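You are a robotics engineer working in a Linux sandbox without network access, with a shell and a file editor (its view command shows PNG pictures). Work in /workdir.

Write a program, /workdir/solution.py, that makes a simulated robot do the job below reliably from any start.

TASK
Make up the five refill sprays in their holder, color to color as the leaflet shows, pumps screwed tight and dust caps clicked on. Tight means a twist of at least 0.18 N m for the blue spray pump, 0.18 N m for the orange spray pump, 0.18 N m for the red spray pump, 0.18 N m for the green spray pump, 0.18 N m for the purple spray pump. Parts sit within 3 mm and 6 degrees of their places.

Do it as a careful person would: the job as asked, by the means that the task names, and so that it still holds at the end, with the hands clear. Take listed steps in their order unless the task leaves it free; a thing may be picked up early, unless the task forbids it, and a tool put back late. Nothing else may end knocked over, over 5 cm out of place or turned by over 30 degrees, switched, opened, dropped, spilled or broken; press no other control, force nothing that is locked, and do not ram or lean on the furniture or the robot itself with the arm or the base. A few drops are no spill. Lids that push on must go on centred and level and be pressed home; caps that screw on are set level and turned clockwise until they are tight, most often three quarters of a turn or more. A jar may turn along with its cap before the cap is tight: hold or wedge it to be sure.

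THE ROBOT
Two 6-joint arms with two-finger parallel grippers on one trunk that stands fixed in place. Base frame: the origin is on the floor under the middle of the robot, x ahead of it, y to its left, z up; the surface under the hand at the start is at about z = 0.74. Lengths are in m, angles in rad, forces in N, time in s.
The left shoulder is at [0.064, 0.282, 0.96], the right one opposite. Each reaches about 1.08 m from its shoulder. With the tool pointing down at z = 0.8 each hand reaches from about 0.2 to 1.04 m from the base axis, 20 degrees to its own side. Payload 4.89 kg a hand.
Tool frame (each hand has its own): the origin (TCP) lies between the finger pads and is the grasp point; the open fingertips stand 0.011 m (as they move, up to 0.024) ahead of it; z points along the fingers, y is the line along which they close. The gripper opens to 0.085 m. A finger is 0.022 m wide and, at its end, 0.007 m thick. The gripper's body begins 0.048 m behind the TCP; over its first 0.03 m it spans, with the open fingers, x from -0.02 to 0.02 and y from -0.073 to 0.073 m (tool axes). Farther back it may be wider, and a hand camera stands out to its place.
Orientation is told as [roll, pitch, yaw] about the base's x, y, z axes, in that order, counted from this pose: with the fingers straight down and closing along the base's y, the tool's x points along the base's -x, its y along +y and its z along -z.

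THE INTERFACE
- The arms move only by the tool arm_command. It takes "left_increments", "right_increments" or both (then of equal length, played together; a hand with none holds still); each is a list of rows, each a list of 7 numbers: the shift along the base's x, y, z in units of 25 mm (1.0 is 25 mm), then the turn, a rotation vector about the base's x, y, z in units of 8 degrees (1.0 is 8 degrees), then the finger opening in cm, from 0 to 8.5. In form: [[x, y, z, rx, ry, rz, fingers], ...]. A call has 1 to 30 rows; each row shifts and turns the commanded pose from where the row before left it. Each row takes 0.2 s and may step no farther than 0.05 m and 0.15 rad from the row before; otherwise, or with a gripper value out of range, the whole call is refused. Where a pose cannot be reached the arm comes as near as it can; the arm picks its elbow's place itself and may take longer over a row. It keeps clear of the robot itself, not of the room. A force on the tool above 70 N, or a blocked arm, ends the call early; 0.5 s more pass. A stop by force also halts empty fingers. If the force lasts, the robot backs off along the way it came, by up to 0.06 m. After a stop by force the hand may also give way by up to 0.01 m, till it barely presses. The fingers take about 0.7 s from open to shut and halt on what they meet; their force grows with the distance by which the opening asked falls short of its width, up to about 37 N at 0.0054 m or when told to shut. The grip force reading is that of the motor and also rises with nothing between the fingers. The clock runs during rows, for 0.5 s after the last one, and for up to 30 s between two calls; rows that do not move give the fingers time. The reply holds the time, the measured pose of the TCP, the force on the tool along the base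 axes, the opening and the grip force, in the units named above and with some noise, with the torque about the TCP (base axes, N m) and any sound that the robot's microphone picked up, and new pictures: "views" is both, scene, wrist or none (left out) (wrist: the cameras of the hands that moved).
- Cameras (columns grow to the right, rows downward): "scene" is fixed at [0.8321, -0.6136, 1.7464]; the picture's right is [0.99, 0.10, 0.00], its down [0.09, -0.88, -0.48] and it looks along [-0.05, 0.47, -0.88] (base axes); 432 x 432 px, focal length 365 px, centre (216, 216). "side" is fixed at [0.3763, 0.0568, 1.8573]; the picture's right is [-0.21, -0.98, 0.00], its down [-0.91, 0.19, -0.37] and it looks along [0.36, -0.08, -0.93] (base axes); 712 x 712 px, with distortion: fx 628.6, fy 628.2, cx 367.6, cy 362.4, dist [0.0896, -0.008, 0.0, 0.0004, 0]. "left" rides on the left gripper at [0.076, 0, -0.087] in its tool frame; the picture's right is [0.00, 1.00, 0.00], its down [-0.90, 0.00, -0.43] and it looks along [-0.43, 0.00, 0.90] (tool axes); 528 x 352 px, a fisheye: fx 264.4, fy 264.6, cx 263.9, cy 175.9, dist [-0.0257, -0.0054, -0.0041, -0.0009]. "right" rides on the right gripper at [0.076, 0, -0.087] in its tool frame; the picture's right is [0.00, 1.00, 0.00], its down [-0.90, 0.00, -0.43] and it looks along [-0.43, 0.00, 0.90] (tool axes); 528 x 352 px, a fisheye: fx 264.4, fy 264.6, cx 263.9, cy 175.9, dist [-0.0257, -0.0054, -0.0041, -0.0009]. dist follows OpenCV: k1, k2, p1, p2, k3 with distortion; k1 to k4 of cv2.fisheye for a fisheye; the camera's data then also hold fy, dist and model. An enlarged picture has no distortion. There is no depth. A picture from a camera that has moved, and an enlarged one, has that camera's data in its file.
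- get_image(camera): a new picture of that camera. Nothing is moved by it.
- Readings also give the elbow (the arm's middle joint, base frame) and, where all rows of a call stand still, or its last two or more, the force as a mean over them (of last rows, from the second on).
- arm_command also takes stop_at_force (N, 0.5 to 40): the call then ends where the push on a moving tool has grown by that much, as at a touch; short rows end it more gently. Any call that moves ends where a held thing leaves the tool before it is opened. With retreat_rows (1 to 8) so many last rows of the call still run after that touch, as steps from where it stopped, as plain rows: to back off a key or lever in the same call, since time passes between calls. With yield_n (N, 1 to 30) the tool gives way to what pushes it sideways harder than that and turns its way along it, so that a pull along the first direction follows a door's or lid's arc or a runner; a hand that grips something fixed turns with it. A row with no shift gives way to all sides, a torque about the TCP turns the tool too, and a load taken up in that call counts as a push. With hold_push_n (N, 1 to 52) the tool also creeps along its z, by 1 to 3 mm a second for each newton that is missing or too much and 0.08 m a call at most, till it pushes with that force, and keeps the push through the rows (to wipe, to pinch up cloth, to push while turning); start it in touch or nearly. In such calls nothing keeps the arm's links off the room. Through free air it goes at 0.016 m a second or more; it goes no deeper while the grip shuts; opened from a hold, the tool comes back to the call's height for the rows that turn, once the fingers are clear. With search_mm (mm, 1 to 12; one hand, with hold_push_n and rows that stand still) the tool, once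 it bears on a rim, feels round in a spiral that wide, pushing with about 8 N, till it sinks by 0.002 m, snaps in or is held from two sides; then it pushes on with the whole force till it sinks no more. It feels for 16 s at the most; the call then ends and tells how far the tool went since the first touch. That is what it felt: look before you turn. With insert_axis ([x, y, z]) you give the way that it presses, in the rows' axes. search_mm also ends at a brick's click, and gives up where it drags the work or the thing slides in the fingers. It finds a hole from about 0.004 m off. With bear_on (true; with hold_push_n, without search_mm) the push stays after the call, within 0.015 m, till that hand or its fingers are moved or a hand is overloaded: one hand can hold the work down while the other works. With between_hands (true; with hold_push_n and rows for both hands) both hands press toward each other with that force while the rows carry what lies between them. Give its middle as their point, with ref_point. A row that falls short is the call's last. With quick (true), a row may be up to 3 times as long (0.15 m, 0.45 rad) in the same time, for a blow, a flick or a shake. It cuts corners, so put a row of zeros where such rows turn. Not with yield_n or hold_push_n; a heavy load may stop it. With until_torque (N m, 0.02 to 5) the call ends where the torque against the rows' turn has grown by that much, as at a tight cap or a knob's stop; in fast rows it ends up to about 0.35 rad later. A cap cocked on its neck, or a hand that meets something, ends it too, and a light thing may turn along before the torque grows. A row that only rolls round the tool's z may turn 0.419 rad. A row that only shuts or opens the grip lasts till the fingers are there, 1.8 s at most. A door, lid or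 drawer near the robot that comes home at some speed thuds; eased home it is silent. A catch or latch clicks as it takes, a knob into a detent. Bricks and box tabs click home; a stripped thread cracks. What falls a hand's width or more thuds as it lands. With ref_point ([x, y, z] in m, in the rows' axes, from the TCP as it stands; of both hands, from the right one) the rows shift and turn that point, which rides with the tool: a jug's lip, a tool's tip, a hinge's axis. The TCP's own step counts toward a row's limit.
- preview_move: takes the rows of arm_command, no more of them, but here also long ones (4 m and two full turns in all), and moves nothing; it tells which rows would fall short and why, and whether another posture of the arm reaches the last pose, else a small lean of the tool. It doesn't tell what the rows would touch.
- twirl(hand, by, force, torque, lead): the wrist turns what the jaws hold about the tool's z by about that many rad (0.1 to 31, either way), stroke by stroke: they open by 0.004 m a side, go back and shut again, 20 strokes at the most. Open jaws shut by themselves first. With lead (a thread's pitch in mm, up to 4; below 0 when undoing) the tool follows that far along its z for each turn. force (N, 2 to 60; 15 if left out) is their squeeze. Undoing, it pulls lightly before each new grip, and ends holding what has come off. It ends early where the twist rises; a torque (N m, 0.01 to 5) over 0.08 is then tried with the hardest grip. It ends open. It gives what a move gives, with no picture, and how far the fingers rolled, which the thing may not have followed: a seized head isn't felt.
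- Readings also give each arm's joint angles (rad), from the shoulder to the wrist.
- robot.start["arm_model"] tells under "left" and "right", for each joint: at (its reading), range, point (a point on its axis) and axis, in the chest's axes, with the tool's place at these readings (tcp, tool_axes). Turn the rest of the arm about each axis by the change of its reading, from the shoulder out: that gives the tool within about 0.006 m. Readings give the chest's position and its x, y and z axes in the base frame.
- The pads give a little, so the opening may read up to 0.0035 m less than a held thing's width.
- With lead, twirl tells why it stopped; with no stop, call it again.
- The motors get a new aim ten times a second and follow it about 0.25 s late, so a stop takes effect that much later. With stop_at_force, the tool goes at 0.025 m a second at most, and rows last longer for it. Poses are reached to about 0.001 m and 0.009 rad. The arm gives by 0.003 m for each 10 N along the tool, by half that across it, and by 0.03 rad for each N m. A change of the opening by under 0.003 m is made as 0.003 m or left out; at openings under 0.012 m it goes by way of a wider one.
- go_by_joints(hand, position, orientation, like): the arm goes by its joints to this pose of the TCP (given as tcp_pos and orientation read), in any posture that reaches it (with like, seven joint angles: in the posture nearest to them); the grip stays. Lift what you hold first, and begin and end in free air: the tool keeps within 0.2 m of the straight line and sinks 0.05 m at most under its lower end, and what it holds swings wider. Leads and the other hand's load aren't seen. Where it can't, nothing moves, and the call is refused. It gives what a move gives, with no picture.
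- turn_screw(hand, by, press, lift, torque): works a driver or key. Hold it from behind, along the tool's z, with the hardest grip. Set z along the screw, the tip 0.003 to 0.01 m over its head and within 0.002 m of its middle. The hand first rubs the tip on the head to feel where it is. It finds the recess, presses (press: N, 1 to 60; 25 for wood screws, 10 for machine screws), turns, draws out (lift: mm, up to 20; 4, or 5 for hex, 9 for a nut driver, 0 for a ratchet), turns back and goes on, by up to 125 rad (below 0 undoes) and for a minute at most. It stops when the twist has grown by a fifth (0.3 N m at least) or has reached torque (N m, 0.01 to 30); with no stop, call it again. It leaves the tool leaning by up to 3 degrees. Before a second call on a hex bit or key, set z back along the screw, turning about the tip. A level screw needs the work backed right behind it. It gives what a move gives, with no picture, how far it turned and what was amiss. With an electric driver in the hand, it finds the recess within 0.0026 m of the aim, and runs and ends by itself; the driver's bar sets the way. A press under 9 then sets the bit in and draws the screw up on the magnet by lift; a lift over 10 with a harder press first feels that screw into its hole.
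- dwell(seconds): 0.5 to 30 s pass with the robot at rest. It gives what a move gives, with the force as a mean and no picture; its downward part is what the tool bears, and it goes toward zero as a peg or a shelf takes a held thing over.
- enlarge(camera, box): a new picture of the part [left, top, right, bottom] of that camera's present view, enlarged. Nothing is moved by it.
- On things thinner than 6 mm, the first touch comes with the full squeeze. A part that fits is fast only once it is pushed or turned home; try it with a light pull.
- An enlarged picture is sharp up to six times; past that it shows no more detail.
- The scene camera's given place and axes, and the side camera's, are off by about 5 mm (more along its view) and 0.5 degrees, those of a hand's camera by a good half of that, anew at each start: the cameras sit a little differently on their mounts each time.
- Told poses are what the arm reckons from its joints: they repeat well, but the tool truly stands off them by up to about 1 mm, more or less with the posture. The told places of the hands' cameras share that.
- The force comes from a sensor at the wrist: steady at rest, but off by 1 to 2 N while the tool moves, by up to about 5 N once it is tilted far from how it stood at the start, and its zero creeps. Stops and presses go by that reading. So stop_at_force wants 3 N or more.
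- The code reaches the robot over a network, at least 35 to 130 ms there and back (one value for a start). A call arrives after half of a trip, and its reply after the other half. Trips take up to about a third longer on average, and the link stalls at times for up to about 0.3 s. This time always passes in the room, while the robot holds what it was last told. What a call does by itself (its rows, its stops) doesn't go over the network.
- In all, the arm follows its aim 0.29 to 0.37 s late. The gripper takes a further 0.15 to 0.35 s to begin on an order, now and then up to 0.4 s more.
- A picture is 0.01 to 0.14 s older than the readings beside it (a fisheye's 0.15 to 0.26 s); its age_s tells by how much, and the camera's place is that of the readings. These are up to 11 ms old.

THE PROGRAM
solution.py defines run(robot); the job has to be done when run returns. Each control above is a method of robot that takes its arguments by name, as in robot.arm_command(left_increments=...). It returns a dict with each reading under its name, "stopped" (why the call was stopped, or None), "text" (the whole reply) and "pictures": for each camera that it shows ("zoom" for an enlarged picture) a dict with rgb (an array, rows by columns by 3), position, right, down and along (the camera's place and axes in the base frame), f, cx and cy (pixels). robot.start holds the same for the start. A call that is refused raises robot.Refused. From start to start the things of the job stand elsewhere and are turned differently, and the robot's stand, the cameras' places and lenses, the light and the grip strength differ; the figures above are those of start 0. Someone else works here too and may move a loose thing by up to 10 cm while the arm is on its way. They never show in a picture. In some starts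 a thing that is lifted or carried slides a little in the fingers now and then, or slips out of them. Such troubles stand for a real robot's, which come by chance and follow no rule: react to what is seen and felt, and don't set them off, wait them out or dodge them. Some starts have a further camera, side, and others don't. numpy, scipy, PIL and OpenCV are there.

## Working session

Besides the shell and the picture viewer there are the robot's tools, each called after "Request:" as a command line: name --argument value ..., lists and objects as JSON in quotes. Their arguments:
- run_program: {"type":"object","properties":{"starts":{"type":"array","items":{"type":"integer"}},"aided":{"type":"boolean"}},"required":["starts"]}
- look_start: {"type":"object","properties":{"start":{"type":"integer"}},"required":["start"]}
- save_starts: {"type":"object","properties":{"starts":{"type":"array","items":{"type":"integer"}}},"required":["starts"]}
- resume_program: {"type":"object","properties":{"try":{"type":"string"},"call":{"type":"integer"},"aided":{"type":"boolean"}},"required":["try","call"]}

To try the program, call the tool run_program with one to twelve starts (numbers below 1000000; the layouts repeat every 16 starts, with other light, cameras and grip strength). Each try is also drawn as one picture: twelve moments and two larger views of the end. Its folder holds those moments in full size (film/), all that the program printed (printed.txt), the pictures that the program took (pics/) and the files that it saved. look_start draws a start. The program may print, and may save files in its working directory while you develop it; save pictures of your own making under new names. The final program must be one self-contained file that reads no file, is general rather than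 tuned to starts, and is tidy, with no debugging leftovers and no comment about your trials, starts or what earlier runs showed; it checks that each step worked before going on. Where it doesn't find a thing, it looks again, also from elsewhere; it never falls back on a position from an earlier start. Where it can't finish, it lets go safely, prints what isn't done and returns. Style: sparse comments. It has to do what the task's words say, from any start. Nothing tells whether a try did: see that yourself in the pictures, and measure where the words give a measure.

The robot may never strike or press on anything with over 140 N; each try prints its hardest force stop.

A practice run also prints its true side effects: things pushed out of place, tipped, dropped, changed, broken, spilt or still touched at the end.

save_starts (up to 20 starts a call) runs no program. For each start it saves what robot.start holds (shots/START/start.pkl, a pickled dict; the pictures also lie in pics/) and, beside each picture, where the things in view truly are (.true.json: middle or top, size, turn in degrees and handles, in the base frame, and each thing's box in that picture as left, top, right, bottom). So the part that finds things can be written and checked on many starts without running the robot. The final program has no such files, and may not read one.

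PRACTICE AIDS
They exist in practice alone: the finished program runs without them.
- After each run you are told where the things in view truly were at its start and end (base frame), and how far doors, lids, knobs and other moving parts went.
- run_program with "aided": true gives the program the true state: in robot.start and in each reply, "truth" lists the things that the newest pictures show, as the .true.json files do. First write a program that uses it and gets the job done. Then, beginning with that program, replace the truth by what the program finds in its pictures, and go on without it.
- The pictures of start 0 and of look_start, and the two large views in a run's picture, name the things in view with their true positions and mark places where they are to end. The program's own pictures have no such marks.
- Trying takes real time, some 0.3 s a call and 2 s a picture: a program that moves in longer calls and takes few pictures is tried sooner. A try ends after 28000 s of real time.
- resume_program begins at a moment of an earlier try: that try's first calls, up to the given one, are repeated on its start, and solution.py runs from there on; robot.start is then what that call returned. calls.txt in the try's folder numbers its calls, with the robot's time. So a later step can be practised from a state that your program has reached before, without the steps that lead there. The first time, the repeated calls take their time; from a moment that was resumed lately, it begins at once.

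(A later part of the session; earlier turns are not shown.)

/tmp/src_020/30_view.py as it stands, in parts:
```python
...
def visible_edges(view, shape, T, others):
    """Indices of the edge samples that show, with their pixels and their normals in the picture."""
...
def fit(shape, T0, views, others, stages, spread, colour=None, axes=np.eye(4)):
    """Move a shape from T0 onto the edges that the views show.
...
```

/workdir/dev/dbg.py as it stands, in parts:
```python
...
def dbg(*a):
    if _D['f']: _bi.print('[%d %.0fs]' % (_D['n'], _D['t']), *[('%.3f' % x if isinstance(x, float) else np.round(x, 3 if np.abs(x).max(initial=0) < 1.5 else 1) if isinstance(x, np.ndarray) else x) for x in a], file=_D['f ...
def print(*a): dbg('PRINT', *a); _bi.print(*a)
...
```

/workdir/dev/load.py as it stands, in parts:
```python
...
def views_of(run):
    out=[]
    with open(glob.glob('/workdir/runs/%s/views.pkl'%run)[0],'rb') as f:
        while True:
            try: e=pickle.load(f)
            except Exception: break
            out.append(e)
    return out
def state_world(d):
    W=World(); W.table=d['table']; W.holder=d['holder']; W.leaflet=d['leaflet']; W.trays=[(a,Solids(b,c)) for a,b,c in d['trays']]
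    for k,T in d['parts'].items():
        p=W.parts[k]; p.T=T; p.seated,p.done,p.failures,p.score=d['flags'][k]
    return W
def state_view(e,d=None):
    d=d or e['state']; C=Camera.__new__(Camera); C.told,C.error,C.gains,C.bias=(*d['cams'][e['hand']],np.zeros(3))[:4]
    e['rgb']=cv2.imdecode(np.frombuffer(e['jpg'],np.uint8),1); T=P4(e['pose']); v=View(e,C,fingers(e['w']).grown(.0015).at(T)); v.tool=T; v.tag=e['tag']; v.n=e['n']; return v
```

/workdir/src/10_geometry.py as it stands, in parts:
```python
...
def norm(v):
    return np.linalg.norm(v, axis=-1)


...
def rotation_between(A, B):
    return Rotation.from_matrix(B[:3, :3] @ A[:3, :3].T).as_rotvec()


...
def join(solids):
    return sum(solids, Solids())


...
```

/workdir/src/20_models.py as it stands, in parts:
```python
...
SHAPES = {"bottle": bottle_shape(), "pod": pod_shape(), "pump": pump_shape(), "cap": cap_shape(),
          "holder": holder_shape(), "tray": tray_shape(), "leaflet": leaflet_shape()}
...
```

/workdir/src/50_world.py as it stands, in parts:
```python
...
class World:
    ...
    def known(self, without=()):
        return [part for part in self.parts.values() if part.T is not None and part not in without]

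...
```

```bash
cd /workdir; grep -n -A140 "PRACTICE DROP blue cap" runs/021_start4/dbg.txt | grep -v -E "inhand|holder|bottle \[" | cut -c1-250 | head -100
```

```text
269:[625 1728s] PRACTICE DROP blue cap [0.775 0.057 0.921]
270-[626 1730s]   reply l [0.7753, 0.058, 0.9461] F [1.2, -0.3, 0.5] w 0.039 {'heard': 'thud'}
271-[626 1730s] PRINT practice drop of the blue cap
272-[629 1736s] ===== blue cap 1
275-[633 1742s] check blue cap [0.421 0.044 0.062] 2.877 0.446 0.535
276-[633 1742s] check blue cap [ 0.499 -0.035 -1.222] 2.940 0.470 0.537
277-[657 1784s]    part blue cap [0.93  0.27  0.755] axis [ 0.83  0.56 -0.07] 0.768
278-[664 1805s]    part blue cap [0.93  0.27  0.754] axis [-0.84 -0.55  0.03] 0.826
279-[664 1805s] grip blue cap left aside True slant 88.124 width 0.027 1
280-[667 1813s] follow blue cap [-0.102 -0.522  0.006] 0.913 0.996
281-[669 1816s] follow blue cap [ 0.003 -0.069  0.093] 0.906 1.992
284-[678 1836s] ===== blue cap 1
285-[684 1847s]    part blue cap [0.525 0.022 0.755] axis [-1.    0.   -0.02] 0.866
286-[684 1847s] grip blue cap left aside False slant 30.862 width 0.027 1
287-[688 1858s] PRINT the left arm did not arrive: it fell short
288-[688 1858s] ===== blue cap 2
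289-[694 1870s]    part blue cap [0.526 0.023 0.754] axis [-1.   -0.01 -0.04] 0.912
290-[694 1870s] grip blue cap left aside True slant 92.422 width 0.027 1
291-[698 1881s] follow blue cap [-0.59  -0.609 -0.069] 0.920 0.996
292-[700 1884s] follow blue cap [-0.069 -0.134 -0.017] 0.908 1.992
295-[709 1899s] ===== blue cap 2
296-[715 1911s]    part blue cap [0.526 0.025 0.754] axis [-1.   -0.02 -0.01] 0.875
297-[722 1932s]    part blue cap [0.526 0.026 0.753] axis [-1.    0.   -0.02] 0.913
298-[722 1932s] grip blue cap right aside False slant 31.099 width 0.027 1
299-[726 1944s] PRINT the right arm did not arrive: it fell short
300-[726 1944s] ===== orange cap 0
301-[732 1963s]    part orange cap [0.765 0.405 0.755] axis [-0.01 -0.    1.  ] 0.881
302-[732 1963s] grip orange cap left aside False slant 0.602 width 0.027 1
303-[735 1970s] follow orange cap [-0.306 -0.419 -0.17 ] 0.939 0.994
304-[737 1973s] follow orange cap [ 0.089  0.067 -0.588] 0.911 1.988
310-[748 1993s] down orange cap short by [0.251 0.043 1.416]
311-[749 1996s]   reply l [0.7497, -0.021, 0.8957] F [0.2, -0.1, 1.5] w 0.026 {'stopped': 'stopped in row 13 (left hand): touch', 'heard': 'snap'}
312-[752 2000s] check orange cap [0.253 0.195 0.387] 0.239 0.923 0.965
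313-[752 2000s] ===== red cap 0
314-[757 2014s]    part red cap [ 0.514 -0.481  0.754] axis [0.01 0.01 1.  ] 0.843
315-[757 2014s] grip red cap right aside False slant 0.184 width 0.027 1
316-[760 2018s] follow red cap [ 0.052 -0.155  0.058] 0.908 0.993
317-[762 2021s] follow red cap [0.011 0.023 0.011] 0.924 1.987
323-[773 2041s] down red cap short by [-0.223  0.31   1.354]
324-[774 2044s]   reply r [0.7497, -0.0908, 0.8936] F [0.6, -0.2, 2.7] w 0.026 {'stopped': 'stopped in row 13 (right hand): touch', 'heard': 'snap'}
325-[777 2048s] check red cap [0.146 0.449 0.257] 0.286 0.905 0.955
326-[777 2048s] ===== green cap 0
327-[781 2056s]    part green cap [ 0.623 -0.05   0.754] axis [0.01 0.   1.  ] 0.882
328-[781 2056s] grip green cap right aside False slant 0.448 width 0.027 1
329-[784 2060s] follow green cap [ 0.346 -0.117  0.165] 0.849 0.993
330-[786 2064s] follow green cap [-0.108  0.211 -0.233] 0.865 1.988
331-[789 2070s] PRACTICE DROP green cap [ 0.666 -0.086  0.922]
332-[790 2071s]   reply r [0.6659, -0.0875, 0.9408] F [0.9, -0.7, 1.4] w 0.039 {'heard': 'thud'}
333-[790 2071s] PRINT practice drop of the green cap
334-[793 2077s] ===== green cap 1
335-[818 2115s]    part green cap [ 0.352 -0.545  0.752] axis [-0.75  0.66  0.03] 0.731
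336-[824 2131s]    part green cap [ 0.352 -0.544  0.753] axis [-0.77  0.64 -0.01] 0.862
337-[824 2131s] grip green cap right aside True slant 97.848 width 0.027 1
338-[827 2138s] follow green cap [-0.28  -0.276  0.077] 0.847 0.996
339-[829 2141s] follow green cap [-0.036  0.023 -0.018] 0.853 1.992
342-[839 2163s] ===== green cap 1
343-[845 2173s]    part green cap [ 0.55  -0.1    0.753] axis [-1.    0.01 -0.01] 0.890
344-[845 2173s] grip green cap right aside False slant 30.315 width 0.027 1
345-[849 2184s] follow green cap [ 0.367 -0.108  0.141] 0.900 0.996
346-[850 2188s]   reply r [0.5179, -0.1001, 0.7815] F [3.6, -0.7, -0.9] w 0.041 {'stopped': 'stopped in row 6 (right hand): the arm was blocked (forearm on something outside)', 'the right forearm leant on something, up to 73 N': '', 'hardest press of
347-[851 2190s]   reply r [0.518, -0.1002, 0.7814] F [3.7, -0.5, -1.1] w 0.046 {'hardest press of base, trunk or arm so far': '73 N', 'stops so far': '1'}
348-[852 2192s]   reply r [0.4801, -0.1005, 0.791] F [4.3, -0.3, 0.0] w 0.046 {'hardest press of base, trunk or arm so far': '73 N', 'stops so far': '1'}
349-[852 2192s] PRINT the right arm did not arrive: stopped in row 6 (right hand): the arm was blocked (forearm on something outside)
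350-[852 2192s] ===== green cap 2
351-[853 2194s]   reply r [0.4984, -0.1008, 0.8711] F [1.5, -0.4, 0.6] w 0.046 {'hardest press of base, trunk or arm so far': '73 N', 'stops so far': '1'}
352-[855 2198s]   reply r [0.5675, -0.055, 0.8729] F [0.9, -0.3, 1.6] w 0.046 {'hardest press of base, trunk or arm so far': '73 N', 'stops so far': '1'}
353-[857 2203s]   reply r [0.4986, -0.0046, 0.8211] F [3.5, 0.0, 0.6] w 0.046 {'hardest press of base, trunk or arm so far': '73 N', 'stops so far': '1'}
354-[858 2203s]    part green cap [ 0.551 -0.1    0.753] axis [-1.   -0.   -0.01] 0.899
355-[859 2210s]   reply r [0.411, -0.2165, 1.1183] F [0.3, 0.5, 1.7] w 0.046 {'hardest press of base, trunk or arm so far': '73 N', 'stops so far': '1'}
356-[860 2213s]   reply r [0.3795, -0.2908, 1.1185] F [1.0, 0.2, 1.1] w 0.046 {'hardest press of base, trunk or arm so far': '73 N', 'stops so far': '1'}
357-[861 2220s]   reply l [0.6018, -0.0983, 0.8691] F [1.2, -0.4, 0.4] w 0.036 {'hardest press of base, trunk or arm so far': '73 N', 'stops so far': '1'}
358-[863 2223s]   reply l [0.6016, -0.0286, 0.8461] F [1.2, 0.7, 1.2] w 0.036 {'hardest press of base, trunk or arm so far': '73 N', 'stops so far': '1'}
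359-[865 2228s]   reply l [0.5051, -0.0308, 0.8502] F [3.3, 1.6, -0.7] w 0.036 {'hardest press of base, trunk or arm so far': '73 N', 'stops so far': '1'}
360-[866 2228s]    part green cap [ 0.55  -0.1    0.754] axis [-1.    0.   -0.01] 0.880
361-[866 2228s] grip green cap left aside False slant 30.399 width 0.027 1
362-[867 2235s]   reply l [0.5228, 0.0631, 0.9368] F [1.6, -0.8, 0.3] w 0.036 {'hardest press of base, trunk or arm so far': '73 N', 'stops so far': '1'}
363-[868 2240s]   reply l [0.4794, -0.0989, 0.7916] F [4.2, 1.0, -0.8] w 0.036 {'hardest press of base, trunk or arm so far': '73 N', 'stops so far': '1'}
364-[869 2241s]   reply l [0.4794, -0.0989, 0.7916] F [4.3, 1.3, -1.0] w 0.041 {'hardest press of base, trunk or arm so far': '73 N', 'stops so far': '1'}
365-[870 2241s] follow green cap [0.9   0.118 0.218] 0.899 0.996
366-[871 2244s]   reply l [0.5274, -0.0992, 0.7647] F [3.1, 1.0, -0.9] w 0.041 {'hardest press of base, trunk or arm so far': '73 N', 'stops so far': '1'}
367-[872 2244s] follow green cap [0.159 0.118 0.019] 0.834 1.992
368-[873 2246s]   reply l [0.5274, -0.0992, 0.7648] F [3.0, 0.8, -0.9] w 0.027 {'hardest press of base, trunk or arm so far': '73 N', 'stops so far': '1'}
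369-[874 2249s]   reply l [0.5281, -0.0988, 0.8441] F [3.4, 0.6, -1.6] w 0.027 {'hardest press of base, trunk or arm so far': '73 N', 'stops so far': '1'}
370-[875 2256s]   reply l [0.7617, -0.0938, 0.9541] F [1.0, 0.1, 0.3] w 0.027 {'hardest press of base, trunk or arm so far': '73 N', 'stops so far': '1'}
371-[876 2258s]   reply l [0.7549, -0.1476, 0.946] F [1.3, 0.6, 0.2] w 0.027 {'hardest press of base, trunk or arm so far': '73 N', 'stops so far': '1'}
375-[879 2260s]   reply l [0.7549, -0.1473, 0.9264] F [1.1, 0.1, 0.5] w 0.027 {'hardest press of base, trunk or arm so far': '73 N', 'stops so far': '1'}
378-[881 2261s]   reply l [0.755, -0.1472, 0.9233] F [0.6, 0.7, 0.4] w 0.027 {'hardest press of base, trunk or arm so far': '73 N', 'stops so far': '1'}
379-[882 2263s]   reply l [0.7548, -0.1464, 0.9233] F [0.9, 1.1, 0.7] w 0.027 {'hardest press of base, trunk or arm so far': '73 N', 'stops so far': '1'}
380-[883 2264s]   reply l [0.7545, -0.1475, 0.9232] F [1.3, 1.1, 0.5] w 0.027 {'hardest press of base, trunk or arm so far': '73 N', 'stops so far': '1'}
381-[884 2268s]   reply l [0.7545, -0.1477, 0.8981] F [0.1, 0.3, 2.2] w 0.027 {'stopped': 'stopped in row 15 (left hand): touch', 'hardest press of base, trunk or arm so far': '73 N', 'stops so far': '1'}
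382-[884 2268s] down green cap short by [-0.241 -0.729  0.601]
383-[885 2271s]   reply l [0.7544, -0.1473, 0.8964] F [0.8, 0.1, 2.6] w 0.027 {'stopped': 'stopped in row 13 (left hand): touch', 'heard': 'snap', 'hardest press of base, trunk or arm so far': '73 N', 'stops so far': '1'}
384-[886 2273s]   reply l [0.7543, -0.1471, 0.896] F [1.9, 0.4, 0.0] w 0.036 {'hardest press of base, trunk or arm so far': '73 N', 'stops so far': '1'}
385-[887 2275s]   reply l [0.7637, -0.125, 0.9456] F [0.8, 0.6, 0.5] w 0.036 {'hardest press of base, trunk or arm so far': '73 N', 'stops so far': '1'}
386-[888 2275s] check green cap [ 0.063  0.262 -0.382] 0.080 0.769 0.958
387-[888 2275s] ===== purple cap 0
388-[889 2280s]   reply l [0.9103, 0.203, 0.877] F [1.7, 0.2, 0.1] w 0.036 {'hardest press of base, trunk or arm so far': '73 N', 'stops so far': '1'}
389-[891 2287s]   reply l [0.9109, 0.2064, 0.8772] F [1.3, -0.2, -0.6] w 0.036 {'hardest press of base, trunk or arm so far': '73 N', 'stops so far': '1'}
390-[892 2288s]   reply l [0.9102, 0.2067, 0.8774] F [1.9, 0.0, 0.1] w 0.036 {'hardest press of base, trunk or arm so far': '73 N', 'stops so far': '1'}
391-[893 2288s]    part purple cap [0.937 0.203 0.754] axis [ 0. -0.  1.] 0.913
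```

```bash
cd /workdir; export OMP_NUM_THREADS=1 OPENBLAS_NUM_THREADS=1; python - <<'E'
import glob,re,collections,numpy as np
D=collections.defaultdict(list)
for f in glob.glob('runs/02[01]_start*/dbg.txt'):
    for l in open(f):
        m=re.match(r'\[(\d+) \d+s\] check (\w+) (\w+) \[(.*)\] (\S+) (\S+) (\S+)',l)
        if m: D[m[3]].append((float(m[6]),float(m[7]),float(m[5]),np.linalg.norm(np.fromstring(m[4],sep=' ')),f.split('/')[1],m[1],m[2]))
for k,v in D.items():
    a=np.array([x[:4] for x in v]); print(k,len(v),'support',np.percentile(a[:,0],[1,3,10,50]).round(2),'match',np.percentile(a[:,1],[1,3,10,50]).round(2))
    for x in sorted(v,key=lambda x:x[1])[:9]: print('    %.2f %.2f tilt %.1f off %.1f'%x[:4],*x[4:])
E
grep -E "^(68[5-8]|72[4-6]|84[7-9]|850) " runs/021_start4/moves.txt | cut -c1-420
```

```text
bottle 102 support [0.74 0.8  0.82 0.87] match [0.8  0.82 0.85 0.88]
    0.16 0.00 tilt 1.2 off 1.8 021_start6 219 purple
    0.91 0.80 tilt 0.1 off 0.5 020_start1001 200 green
    0.88 0.81 tilt 0.1 off 0.8 020_start1003 162 purple
    0.87 0.82 tilt 0.2 off 0.5 021_start9 158 green
    0.84 0.83 tilt 0.1 off 1.0 021_start4 217 purple
    0.95 0.84 tilt 0.1 off 0.8 020_start1004 136 green
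    0.89 0.84 tilt 0.3 off 0.6 020_start1002 64 purple
    0.87 0.85 tilt 0.1 off 0.3 021_start6 257 purple
    0.82 0.85 tilt 0.1 off 1.1 020_start1006 110 red
pod 100 support [0.74 0.75 0.78 0.84] match [0.92 0.93 0.96 0.97]
    0.47 0.67 tilt 1.3 off 0.7 021_start1 339 purple
    0.89 0.93 tilt 0.1 off 0.3 021_start1 272 orange
    0.89 0.93 tilt 0.3 off 0.7 020_start1001 296 red
    0.89 0.94 tilt 0.2 off 0.4 020_start1002 210 purple
    0.79 0.94 tilt 0.1 off 0.4 021_start3 391 green
    0.78 0.94 tilt 0.0 off 0.4 020_start1002 233 green
    0.81 0.94 tilt 0.2 off 0.5 021_start7 358 red
    0.85 0.94 tilt 0.3 off 0.7 021_start6 372 green
    0.88 0.95 tilt 0.1 off 0.5 021_start7 283 orange
pump 227 support [0.21 0.24 0.32 0.84] match [0.68 0.78 0.85 0.97]
    0.29 0.66 tilt 1.7 off 1.8 021_start9 363 blue
    0.26 0.66 tilt 0.9 off 1.3 021_start9 363 blue
    0.27 0.66 tilt 1.5 off 1.7 021_start9 363 blue
    0.21 0.71 tilt 0.5 off 0.9 021_start9 549 red
    0.23 0.71 tilt 1.1 off 0.4 021_start9 549 red
    0.22 0.74 tilt 0.9 off 1.8 021_start9 549 red
    0.20 0.74 tilt 0.2 off 0.2 021_start9 727 purple
    0.24 0.79 tilt 0.7 off 0.5 021_start9 731 purple
    0.24 0.79 tilt 0.8 off 0.7 021_start9 731 purple
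cap 241 support [0.   0.   0.21 0.79] match [0.   0.   0.81 0.95]
    0.00 0.00 tilt 0.1 off 0.0 021_start5 661 purple
    0.00 0.00 tilt 0.1 off 0.0 021_start5 662 purple
    0.00 0.00 tilt 0.3 off 0.0 020_start1000 656 blue
    0.00 0.00 tilt 0.3 off 0.0 020_start1000 657 blue
    0.00 0.00 tilt 0.1 off 0.0 021_start9 1131 orange
    0.00 0.00 tilt 0.1 off 0.0 021_start9 1154 orange
    0.00 0.00 tilt 0.1 off 0.0 021_start9 1176 orange
    0.00 0.00 tilt 0.2 off 0.0 020_start1009 690 purple
    0.00 0.00 tilt 0.2 off 0.0 020_start1009 691 purple
685 1854.8 l [0.4816, 0.025, 0.8049] [0.129, 0.934, -2.403] F [2.1, 0.3, -0.4] M [0.08, 0.21, 0.2] w 0.0356 q6 -1.703 {'call': 'arm_command'} {}
686 1856.4 l [0.4583, 0.0234, 0.7938] [0.012, 1.04, -3.082] F [3.1, 1.6, -1.4] M [-0.04, 0.08, -0.07] w 0.0356 q6 -2.588 {'call': 'arm_command'} {}
687 1857.3 l [0.4582, 0.0233, 0.794] [0.012, 1.04, -3.08] F [3.1, 1.7, -1.5] M [-0.03, 0.06, -0.08] w 0.0356 q6 -2.588 {'call': 'arm_command'} {}
688 1858.1 l [0.4582, 0.0233, 0.794] [0.012, 1.04, -3.08] F [3.0, 1.4, -1.5] M [-0.02, 0.06, -0.05] w 0.0356 q6 -2.588 {'call': 'arm_command'} {}
724 1942.0 r [0.4552, 0.0246, 0.7999] [-0.005, 1.054, 3.133] F [3.5, -0.4, 0.3] M [0.09, 0.31, 0.05] w 0.0416 q6 -2.583 {'call': 'arm_command'} {}
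725 1942.9 r [0.4553, 0.0246, 0.7991] [-0.005, 1.053, 3.131] F [4.1, -0.5, 0.7] M [0.1, 0.41, 0.07] w 0.0416 q6 -2.583 {'call': 'arm_command'} {}
726 1943.7 r [0.4552, 0.0246, 0.7992] [-0.005, 1.053, 3.133] F [4.1, -0.4, 0.6] M [0.1, 0.41, 0.06] w 0.0416 q6 -2.583 {'call': 'arm_command'} {}
847 2182.9 r [0.4801, -0.1006, 0.7908] [0.009, 1.049, 3.136] F [3.7, -0.6, 0.8] M [0.1, 0.39, 0.07] w 0.0356 q6 -2.782 {'call': 'arm_command'} {}
848 2184.3 r [0.4801, -0.1006, 0.7908] [0.009, 1.049, 3.136] F [3.6, -0.3, 0.7] M [0.07, 0.37, 0.03] w 0.0407 q6 -2.782 {'call': 'arm_command'} {}
850 2188.0 r [0.5179, -0.1001, 0.7815] [-0.014, 1.045, 3.117] F [3.6, -0.7, -0.9] M [0.11, 0.19, 0.05] w 0.0407 q6 -2.812 {'stop_at_force': 5, 'call': 'arm_command'} {'stopped': 'stopped in row 6 (right hand): the arm was blocked (forearm on something outside); the commanded pose is now the measured one', 'the right forearm leant on something, up to 73 N': '', 'hardest press of base, trunk or arm so far': '73 N', 'st
```

```bash
cd /workdir; grep -n -E "PRINT|PRACTICE|=====|holder \[.* 0\.[0-5][0-9]* True" runs/021_start9/dbg.txt | cut -c1-200 | head -90; grep -n -B3 "holder is not" runs/021_start9/dbg.txt | cut -c1-200
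```

```text
4:[42 84s] ===== blue bottle 0
9:[54 124s] PRACTICE DROP blue bottle [0.878 0.26  0.887]
10:[55 126s] PRINT practice drop of the blue bottle
11:[58 133s] ===== blue bottle 1
24:[89 201s] ===== orange bottle 0
35:[112 250s] ===== red bottle 0
46:[136 301s] ===== green bottle 0
57:[158 349s] ===== purple bottle 0
68:[182 397s] ===== blue pod 0
81:[206 445s] ===== orange pod 0
94:[229 487s] ===== red pod 0
107:[258 549s] ===== green pod 0
119:[282 598s] ===== purple pod 0
131:[305 640s] ===== blue pump 0
138:[327 695s] ===== blue pump 0
145:[348 747s] holder [-2.1  0.1 -0.1] [-0.    -0.     0.001] 0.553 True
153:[363 791s] holder [-0.477  0.432  0.457] [-0.     0.     0.002] 0.597 True
159:[370 820s] ===== blue pump 0
160:[373 824s] holder [-1.476 -0.552 -0.161] [-0.    -0.    -0.003] 0.420 True
161:[373 824s] PRINT the holder is not where it was
162:[373 824s] ===== blue pump 1
163:[395 866s] holder [-1.425 -0.22  -0.138] [-0.     0.    -0.004] 0.554 True
170:[411 999s] holder [ 0.863 -0.067 -0.362] [-0.    -0.     0.006] 0.497 True
176:[417 1021s] ===== orange pump 0
190:[442 1071s] ===== orange pump 0
191:[445 1078s] holder [-0.734 -0.068  0.017] [-0.     0.    -0.006] 0.537 True
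198:[461 1211s] holder [ 0.046 -0.315 -0.428] [ 0.    -0.    -0.002] 0.515 True
201:[461 1211s] ===== red pump 0
208:[482 1261s] ===== red pump 0
214:[500 1304s] PRACTICE DROP red pump [ 0.57  -0.006  0.951]
216:[501 1305s] PRINT practice drop of the red pump
217:[504 1312s] ===== red pump 1
236:[549 1429s] holder [ 0.212 -0.161  0.239] [-0.  0.  0.] 0.564 True
242:[555 1449s] ===== red pump 1
243:[558 1452s] holder [-0.615  0.519  0.001] [0. 0. 0.] 0.534 True
250:[574 1584s] holder [ 0.569 -0.306 -0.363] [-0.  0. -0.] 0.577 True
256:[580 1605s] ===== green pump 0
264:[599 1655s] ===== green pump 0
271:[613 1686s] holder [0.045 1.021 0.141] [ 0.     0.    -0.002] 0.518 True
277:[626 1709s] holder [-1.183 -0.257 -0.016] [ 0.    -0.     0.002] 0.582 True
283:[632 1732s] ===== green pump 0
291:[651 1866s] holder [-0.254  0.359 -0.367] [ 0.    -0.     0.002] 0.572 True
297:[657 1884s] ===== purple pump 0
303:[668 1905s] PRINT the part has slipped out of the right hand
304:[671 1911s] ===== purple pump 1
312:[698 1980s] ===== purple pump 1
328:[731 2056s] holder [-0.803 -0.885  0.35 ] [-0.     0.    -0.001] 0.568 True
334:[737 2077s] ===== purple pump 1
335:[740 2080s] holder [-0.273 -0.543 -0.018] [-0.     0.     0.002] 0.591 True
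342:[756 2211s] holder [ 0.628  0.68  -0.14 ] [ 0.    -0.    -0.003] 0.564 True
348:[762 2229s] ===== blue cap 0
353:[775 2261s] PRACTICE DROP blue cap [0.704 0.118 0.892]
355:[776 2262s] PRINT practice drop of the blue cap
356:[779 2269s] ===== blue cap 1
364:[805 2339s] ===== blue cap 1
371:[830 2399s] holder [ 0.19  -0.886  0.097] [ 0.     0.    -0.005] 0.535 True
380:[846 2434s] holder [ 1.6  1.  -0.1] [ 0.    -0.     0.005] 0.490 True
385:[853 2461s] ===== orange cap 0
391:[868 2496s] holder [-1.275 -0.6   -0.001] [ 0.     0.    -0.004] 0.548 True
400:[880 2521s] ===== red cap 0
405:[895 2569s] PRACTICE DROP red cap [ 0.798 -0.064  0.921]
406:[896 2571s] PRINT practice drop of the red cap
407:[899 2578s] ===== red cap 1
408:[903 2584s] holder [ 0.829 -0.566 -0.193] [-0.    -0.     0.003] 0.479 True
414:[976 2763s] PRINT the red cap was not found
415:[976 2763s] ===== red cap 2
416:[981 2775s] holder [-1.007  0.785 -0.188] [0.    0.    0.001] 0.516 True
426:[1022 2859s] holder [-0.066 -0.133  0.197] [-0.     0.    -0.002] 0.561 True
437:[1040 2907s] holder [ 0.075  0.303 -0.013] [0.    0.    0.002] 0.556 True
442:[1046 2929s] ===== green cap 0
457:[1076 2988s] holder [0.103 0.651 0.065] [ 0.    -0.     0.002] 0.527 True
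462:[1082 3009s] ===== purple cap 0
482:[1123 3102s] holder [1.9 1.  0.4] [0.    0.    0.002] 0.560 True
489:[1135 3138s] holder [-0.962  0.371 -0.029] [ 0.    -0.    -0.003] 0.356 True
490:[1135 3138s] PRINT the holder is not where it was
491:[1140 3148s] holder [-0.753  0.693  0.205] [0. 0. 0.] 0.527 True
495:[1145 3154s] holder [ 0.413 -0.402 -0.004] [ 0.    -0.     0.001] 0.510 True
502:[1158 3191s] holder [-0.098 -0.137  0.143] [ 0.     0.    -0.001] 0.362 True
503:[1158 3191s] PRINT the holder is not where it was
504:[1163 3201s] holder [-0.547  0.446 -0.029] [ 0.    -0.    -0.001] 0.551 True
508:[1168 3207s] holder [ 0.39  -0.42  -0.112] [-0.    -0.     0.001] 0.523 True
515:[1180 3242s] holder [-0.112 -0.144 -0.011] [ 0.    -0.    -0.004] 0.344 True
516:[1180 3242s] PRINT the holder is not where it was
517:[1182 3252s] PRINT All five sprays are made up.
158-[368 816s] felt blue pump 9.405
159-[370 820s] ===== blue pump 0
160-[373 824s] holder [-1.476 -0.552 -0.161] [-0.    -0.    -0.003] 0.420 True
161:[373 824s] PRINT the holder is not where it was
--
487-[1130 3130s] check orange cap [ 1.7 -0.2  0.3] 0.233 0.765 0.952
488-[1131 3130s] check orange cap [0. 0. 0.] 0.113 0.000 0.000
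489-[1135 3138s] holder [-0.962  0.371 -0.029] [ 0.    -0.    -0.003] 0.356 True
490:[1135 3138s] PRINT the holder is not where it was
--
500-[1153 3182s] check orange cap [1.5 0.3 0.2] 0.173 0.351 0.916
501-[1154 3182s] check orange cap [0. 0. 0.] 0.104 0.000 0.000
502-[1158 3191s] holder [-0.098 -0.137  0.143] [ 0.     0.    -0.001] 0.362 True
503:[1158 3191s] PRINT the holder is not where it was
--
513-[1175 3234s] check orange cap [ 1.331  0.156 -0.195] 0.185 0.298 0.919
514-[1176 3234s] check orange cap [0. 0. 0.] 0.097 0.000 0.000
515-[1180 3242s] holder [-0.112 -0.144 -0.011] [ 0.    -0.    -0.004] 0.344 True
516:[1180 3242s] PRINT the holder is not where it was
```

```bash
cd /workdir; export OMP_NUM_THREADS=1 OPENBLAS_NUM_THREADS=1; head -3 runs/021_start9/dbg.txt | cut -c1-200; grep -h calibrated runs/0{15,20,21}_start*/dbg.txt | awk '{print $5}' | sort -n | head -12 | tr '\n' ' '; echo; grep -E "grip|holder|bottle \[" runs/021_start9/dbg.txt | cut -c1-110 | head -75; cat dev/show.py
```

```text
[33 63s] calibrated left 0.990 [ 0.797 -0.064  0.781] 4
[42 84s] calibrated right 0.996 [ 0.795 -0.065  0.779] 4
[42 84s] room [ 0.353 -0.717  1.176  0.579] [ 0.796 -0.065  0.78 ] [(array([0.7914, 0.2906, 0.74  ]), 0.81), (array([ 0.7913, -0.3695,  0.7401]), 0.82)]
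0.892 0.942 0.963 0.965 0.967 0.968 0.974 0.974 0.975 0.983 0.984 0.984 
[46 108s]    part blue bottle [0.879 0.26  0.793] axis [-0.  0.  1.] 0.812
[46 108s] grip blue bottle left aside False slant 0.273 width 0.042 1
[49 114s] follow blue bottle [ 0.021 -0.234  0.038] 0.798 0.937
[51 118s] follow blue bottle [ 0.101 -0.004 -0.005] 0.817 1.683
[54 124s] PRACTICE DROP blue bottle [0.878 0.26  0.887]
[64 146s]    part blue bottle [0.879 0.26  0.792] axis [-0.    0.01  1.  ] 0.837
[70 162s]    part blue bottle [0.879 0.26  0.793] axis [-0.01  0.    1.  ] 0.837
[70 162s] grip blue bottle left aside False slant 15.133 width 0.042 1
[73 171s] follow blue bottle [-0.354  0.153  0.119] 0.848 0.997
[75 174s] follow blue bottle [ 0.298  0.249 -0.351] 0.868 1.820
[80 185s] holder [-0.053  0.086 -0.015] [ 0.     0.    -0.002] 0.915 True
[89 201s] check blue bottle [-1.166  0.747 -0.39 ] 0.105 0.916 0.897
[93 210s]    part orange bottle [0.726 0.497 0.788] axis [ 0.01 -0.    1.  ] 0.879
[93 210s] grip orange bottle left aside False slant 0.001 width 0.042 1
[96 218s] follow orange bottle [ 0.123 -0.18   0.379] 0.858 0.870
[98 221s] follow orange bottle [-0.045  0.012  0.389] 0.910 1.518
[103 234s] holder [-0.003 -0.198  0.149] [-0.     0.    -0.001] 1.000 True
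[112 250s] check orange bottle [ 0.43  -1.161 -0.58 ] 0.141 0.876 0.911
[117 263s]    part red bottle [ 0.978 -0.42   0.788] axis [-0.01  0.    1.  ] 0.891
[117 263s] grip red bottle right aside False slant 14.587 width 0.042 1
[120 270s] follow red bottle [-0.331  0.01   0.397] 0.927 0.864
[122 274s] follow red bottle [-0.057  0.071  0.352] 0.899 1.513
[127 285s] holder [0.121 0.029 0.016] [-0.     0.     0.002] 0.980 True
[136 301s] check red bottle [-0.15  -0.141  0.105] 0.437 0.870 0.949
[141 314s]    part green bottle [0.682 0.295 0.792] axis [ 0.01 -0.    1.  ] 0.842
[141 314s] grip green bottle left aside False slant 14.460 width 0.042 1
[144 320s] follow green bottle [ 0.481 -0.138  0.054] 0.828 0.997
[146 324s] follow green bottle [0.206 0.083 0.093] 0.837 1.898
[151 336s] holder [0.038 0.046 0.239] [-0.     0.    -0.002] 0.972 True
[158 349s] check green bottle [ 0.438 -0.252  0.066] 0.221 0.867 0.824
[163 361s]    part purple bottle [ 0.683 -0.138  0.789] axis [0.   0.01 1.  ] 0.824
[163 361s] grip purple bottle right aside False slant 0.041 width 0.042 1
[166 366s] follow purple bottle [-0.22   0.458  0.126] 0.865 0.921
[168 370s] follow purple bottle [ 0.134 -0.174  0.249] 0.904 1.544
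[173 380s] holder [-0.454  0.284 -0.127] [0.    0.    0.005] 1.000 True
[182 397s] check purple bottle [ 0.013  0.558 -0.391] 0.148 0.850 0.868
[187 409s] grip blue pod left aside False slant 0.414 width 0.023 1
[197 429s] holder [ 0.343 -0.166  0.029] [ 0.     0.    -0.004] 0.951 True
[197 429s] bottle [-0.098 -0.105 -0.003] 0.783
[199 431s] bottle [-0.229  0.143 -0.005] 0.833
[210 452s] grip orange pod left aside False slant 1.170 width 0.023 1
[220 471s] holder [ 0.087 -0.066 -0.101] [ 0.     0.    -0.001] 0.902 True
[220 471s] bottle [-0.208  0.408 -0.002] 0.874
[222 473s] bottle [-0.098  0.102  0.002] 0.820
[239 508s] grip red pod left aside False slant 0.403 width 0.023 1
[249 533s] holder [-0.019  0.002 -0.121] [-0.  0.  0.] 0.918 True
[249 533s] bottle [-0.179  0.06   0.001] 0.819
[251 535s] bottle [0.111 0.177 0.008] 0.860
[263 563s] grip green pod right aside False slant 0.237 width 0.023 1
[273 582s] holder [-0.609  0.109  0.264] [-0.     0.     0.005] 0.893 True
[273 582s] bottle [-0.08   0.155 -0.005] 0.783
[275 585s] bottle [ 0.168 -0.067 -0.003] 0.733
[286 605s] grip purple pod right aside False slant 0.301 width 0.023 1
[296 624s] holder [-0.293 -0.246 -0.041] [0. 0. 0.] 0.885 True
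[296 624s] bottle [-0.253  0.054 -0.   ] 0.806
[298 627s] bottle [ 0.274 -0.371 -0.002] 0.742
[311 657s] grip blue pump left aside True slant 97.382 width 0.019 1
[337 721s] grip blue pump right aside False slant 53.002 width 0.031 1
[348 747s] holder [-2.1  0.1 -0.1] [-0.    -0.     0.001] 0.553 True
[348 747s] bottle [ 0.127 -0.094 -0.002] 0.344
[350 749s] bottle [ 0.065 -0.202 -0.001] 0.297
[363 791s] holder [-0.477  0.432  0.457] [-0.     0.     0.002] 0.597 True
[363 791s] bottle [ 0.296 -0.234  0.002] 0.326
[373 824s] holder [-1.476 -0.552 -0.161] [-0.    -0.    -0.003] 0.420 True
[373 824s] PRINT the holder is not where it was
[395 866s] holder [-1.425 -0.22  -0.138] [-0.     0.    -0.004] 0.554 True
[395 866s] bottle [ 0.51  -0.004  0.004] 0.691
[411 999s] holder [ 0.863 -0.067 -0.362] [-0.    -0.     0.006] 0.497 True
[411 999s] bottle [ 0.365  0.43  -0.   ] 0.383
[421 1029s] grip orange pump left aside False slant 52.728 width 0.031 1
[431 1050s] holder [ 0.01   0.004 -0.007] [-0. -0. -0.] 0.000 False
[431 1050s] bottle [ 0.106 -0.235 -0.006] 0.421
[433 1053s] bottle [ 0.038  0.085 -0.003] 0.462
[445 1078s] holder [-0.734 -0.068  0.017] [-0.     0.    -0.006] 0.537 True
[445 1078s] bottle [0.471 0.414 0.003] 0.651
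from load import *
run=sys.argv[1]; ns=eval(sys.argv[2]); size=int(sys.argv[3]) if len(sys.argv)>3 else 420; ov=len(sys.argv)<=4
ims=[]
for e in views_of(run):
    if e['n'] in ns:
        v=state_view(e); W=state_world(e['state']); k=size/v.size[0]
        items=[(p.shape,p.T) for p in W.known()] if ov else []
        if e['state']['held'] and ov:
            key,h,G,w=e['state']['held']; items=[(p.shape,p.T) for p in W.known([W.parts[key]])]+[(W.parts[key].shape,v.tool@inverse(G))]
        im=overlay(v,items,k); cv2.putText(im,'%d %s'%(e['n'],e['tag']),(4,14),0,.45,(255,255,255),1); ims.append(im)
save("a",grid(ims,max(1,1300//size)))
```

```bash
cd /workdir/dev; export OMP_NUM_THREADS=1 OPENBLAS_NUM_THREADS=1; sed -n 131,160p ../runs/021_start9/dbg.txt | cut -c1-200; python show.py 021_start9 "[296,305,348,363,373,445]" 430
```

```text
[305 640s] ===== blue pump 0
[311 657s]    part blue pump [0.94  0.381 0.755] axis [ 0.68 -0.74  0.  ] 0.893
[311 657s] grip blue pump left aside True slant 97.382 width 0.019 1
[315 668s] follow blue pump [ 0.166 -0.341 -0.063] 0.913 0.996
[317 671s] follow blue pump [-0.014 -0.123 -0.138] 0.898 1.991
[320 676s] inhand blue pump loose [ 0.68  0.28 -1.37] 0.5deg final [ 0.68  0.28 -1.37] 0.5deg slid 1.72 0.671
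[323 685s] inhand blue pump loose [ 1.   -0.42  0.79] -0.5deg final [ 1.   -0.42  0.79] -0.5deg slid 1.45 0.585
[327 695s] ===== blue pump 0
[331 700s]    part blue pump [ 0.579 -0.047  0.755] axis [-1.   -0.02 -0.01] 0.903
[337 721s]    part blue pump [ 0.579 -0.046  0.755] axis [-1.   -0.03 -0.01] 0.907
[337 721s] grip blue pump right aside False slant 53.002 width 0.031 1
[340 728s] follow blue pump [0.22  0.211 0.719] 0.931 0.994
[342 732s] follow blue pump [ 0.214  0.113 -0.05 ] 0.930 1.987
[347 747s] inhand blue pump loose [-0.73  0.11  0.12] 0.5deg final [-0.73  0.11  0.12] 0.5deg slid 1.44 0.875
[348 747s] holder [-2.1  0.1 -0.1] [-0.    -0.     0.001] 0.553 True
[348 747s] bottle [ 0.127 -0.094 -0.002] 0.344
[350 749s] inhand blue pump loose [ 0.02  0.13 -0.17] 0.0deg final [-0.04  0.13 -0.1 ] 0.0deg slid 0.24 0.855
[350 749s] bottle [ 0.065 -0.202 -0.001] 0.297
[354 757s] down blue pump short by [ 0.3  0.2 66.3]
[355 780s]   reply r [0.7844, 0.0706, 0.8676] F [-1.3, 0.9, 9.1] w 0.030 {'the right tool went since the first touch': '[-0.0008, 0.0015, -0.0001]'}
[356 781s] searched blue pump short by [-0.759  1.312  0.04 ]
[359 785s] check blue pump [ 0.116  0.184 -0.082] 0.157 0.354 0.846
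[363 791s] holder [-0.477  0.432  0.457] [-0.     0.     0.002] 0.597 True
[363 791s] bottle [ 0.296 -0.234  0.002] 0.326
[363 791s] check blue pump [-1.081 -0.311  0.634] 0.880 0.255 0.664
[363 791s] check blue pump [-1.25  -1.174 -0.53 ] 1.718 0.287 0.663
[363 791s] check blue pump [-1.405 -0.931 -0.338] 1.451 0.272 0.664
[368 816s] felt blue pump 9.405
[370 820s] ===== blue pump 0
[373 824s] holder [-1.476 -0.552 -0.161] [-0.    -0.    -0.003] 0.420 True
```

View /workdir/v/a.png

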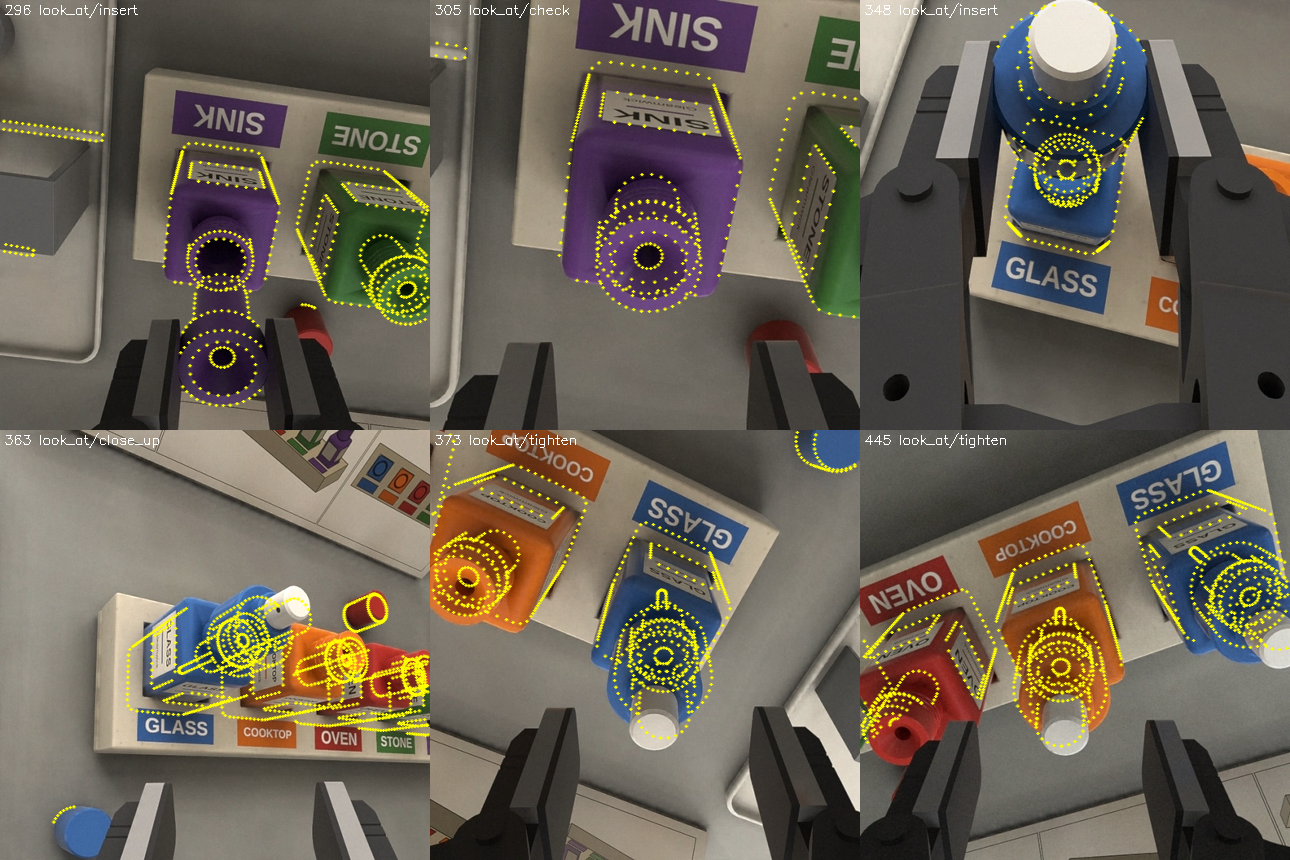

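```bash
cd /workdir/dev; export OMP_NUM_THREADS=1 OPENBLAS_NUM_THREADS=1; cat > q7.py <<'E'
from load import *
run=sys.argv[1]; lo,hi=int(sys.argv[2]),int(sys.argv[3]); H0=None
for e in views_of(run):
    if e['state']['holder'] is None or not e['state']['trays']: continue
    W=state_world(e['state'])
    if H0 is None: H0=W.holder
    if lo<=e['n']<=hi:
        v=state_view(e); others=join(p.solids for p in W.known())
        n=len(visible_edges(v,SHAPES['holder'],W.holder,others)[0])
        if n<40: continue
        T,s=fit(SHAPES['holder'],W.holder,[v],others,(.005,.003,.002,.001,.0007),(.003,.003,.0007,.001,.001,.02))
        T2,s2=fit(SHAPES['holder'],H0,[v],others,(.005,.003,.002,.001,.0007),(.003,.003,.0007,.001,.001,.02))
        print(e['n'],e['hand'][0],e['tag'][:22].ljust(22),n,'belief',((W.holder-H0)[:3,3]*1e3).round(1),np.degrees(rotation_between(H0,W.holder)).round(2),'refit %.2f'%s,((T-H0)[:3,3]*1e3).round(1),'from H0 %.2f'%s2,((T2-H0)[:3,3]*1e3).round(1),'det %.4f'%np.linalg.det(W.holder[:3,:3]))
E
python q7.py 021_start9 240 470; grep -c . ../runs/021_start9/calls.txt; sed -n '345,349p' ../runs/021_start9/calls.txt | cut -c1-200
```

```text
249 l look_at/insert         108 belief [0.1 0.  0.2] [-0.01  0.01 -0.12] refit 0.89 [0.1 0.  0.1] from H0 0.90 [ 0.1  0.  -0. ] det 1.0000
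258 l look_at/check          41 belief [0.1 0.  0.1] [-0.01  0.01 -0.12] refit 0.99 [0.2 0.1 0. ] from H0 0.99 [ 0.2  0.1 -0. ] det 1.0000
273 r look_at/insert         135 belief [0.1 0.  0.1] [-0.01  0.01 -0.12] refit 0.89 [-0.6  0.1  0.3] from H0 0.90 [-0.5  0.1  0.3] det 1.0000
282 r look_at/check          60 belief [-0.5  0.1  0.3] [-0.01  0.01  0.14] refit 0.89 [-0.5  0.2  0.4] from H0 0.90 [-0.5  0.2  0.2] det 1.0000
296 r look_at/insert         96 belief [-0.5  0.1  0.3] [-0.01  0.01  0.14] refit 0.88 [-0.8 -0.1  0.3] from H0 0.88 [-0.8 -0.1  0.1] det 1.0000
305 r look_at/check          50 belief [-0.8 -0.1  0.3] [-0.01  0.01  0.15] refit 0.91 [-0.6  0.1  0.4] from H0 0.91 [-0.5  0.1  0.1] det 1.0000
348 r look_at/insert         48 belief [-0.8 -0.1  0.3] [-0.01  0.01  0.15] refit 0.50 [-3.  -0.   0.2] from H0 0.84 [ 1.6 -0.1 -0.1] det 1.0000
361 r look_at/close_up       134 belief [-3.  -0.   0.2] [-0.01  0.01  0.18] refit 0.57 [-3.6  0.4  0.1] from H0 0.92 [1.1 0.4 0.3] det 1.0000
363 r look_at/close_up       183 belief [-3.  -0.   0.2] [-0.01  0.01  0.18] refit 0.65 [-3.4  0.2  0.5] from H0 0.99 [1.4 0.2 0.4] det 1.0000
373 r look_at/tighten        82 belief [-3.4  0.4  0.7] [-0.02  0.02  0.27] refit 0.45 [-5.  -0.2  0.5] from H0 0.95 [ 0.3 -0.   0.1] det 1.0000
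380 l survey/look_everywhere 181 belief [-3.4  0.4  0.7] [-0.02  0.02  0.27] refit 0.57 [-2.5  1.3  0.5] from H0 0.91 [-0.7  0.6  0.1] det 1.0000
382 l survey/look_everywhere 145 belief [-3.4  0.4  0.7] [-0.02  0.02  0.27] refit 1.00 [-1.5  0.6  0.6] from H0 1.00 [-0.8  0.1 -0.1] det 1.0000
385 r survey/look_everywhere 50 belief [-3.4  0.4  0.7] [-0.02  0.02  0.27] refit 0.98 [-2.9 -0.9  0.6] from H0 1.00 [-2.2 -0.6 -0.1] det 1.0000
387 r survey/look_everywhere 103 belief [-3.4  0.4  0.7] [-0.02  0.02  0.27] refit 0.81 [-1.9 -0.3  0.5] from H0 0.84 [-1.7 -0.2 -0. ] det 1.0000
389 r survey/look_everywhere 258 belief [-3.4  0.4  0.7] [-0.02  0.02  0.27] refit 0.88 [-1.  -0.4  0.4] from H0 0.89 [-1.  -0.4  0.1] det 1.0000
391 r survey/look_everywhere 115 belief [-3.4  0.4  0.7] [-0.02  0.02  0.27] refit 0.95 [-1.4  0.8  0.7] from H0 0.96 [-0.8  0.8 -0. ] det 1.0000
395 l look_at/tighten        95 belief [-3.4  0.4  0.7] [-0.02  0.02  0.27] refit 0.55 [-4.9  0.2  0.5] from H0 0.98 [-0.1  0.   0.1] det 1.0000
407 l look_at/check          40 belief [-4.9  0.2  0.5] [-0.02  0.02  0.04] refit 0.60 [-4.8  0.6  0.8] from H0 0.86 [0.2 0.3 0. ] det 1.0000
409 l look_at/close_up       99 belief [-4.9  0.2  0.5] [-0.02  0.02  0.04] refit 0.49 [-4.3  0.   0.4] from H0 0.88 [0.3 0.  0.1] det 1.0000
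411 l look_at/close_up       89 belief [-4.9  0.2  0.5] [-0.02  0.02  0.04] refit 0.53 [-4.4  0.2  0.5] from H0 0.97 [ 0.1 -0.   0.2] det 1.0000
445 l look_at/tighten        137 belief [-4.   0.1  0.2] [-0.02  0.02  0.36] refit 0.55 [-4.7  0.   0.2] from H0 0.94 [0.  0.  0.1] det 1.0000
459 l look_at/close_up       176 belief [-4.7  0.   0.2] [-0.02  0.02  0.04] refit 0.52 [-4.6 -0.2  0. ] from H0 0.89 [ 0.2 -0.3  0.2] det 1.0000
461 l look_at/close_up       143 belief [-4.7  0.   0.2] [-0.02  0.02  0.04] refit 0.58 [-5.2 -0.3  0.2] from H0 0.95 [-0.2 -0.3  0.2] det 1.0000
1182
345 743.9 s arm_command
346 746.9 s arm_command
347 747.0 s enlarge
348 747.2 s enlarge
349 749.1 s arm_command
```

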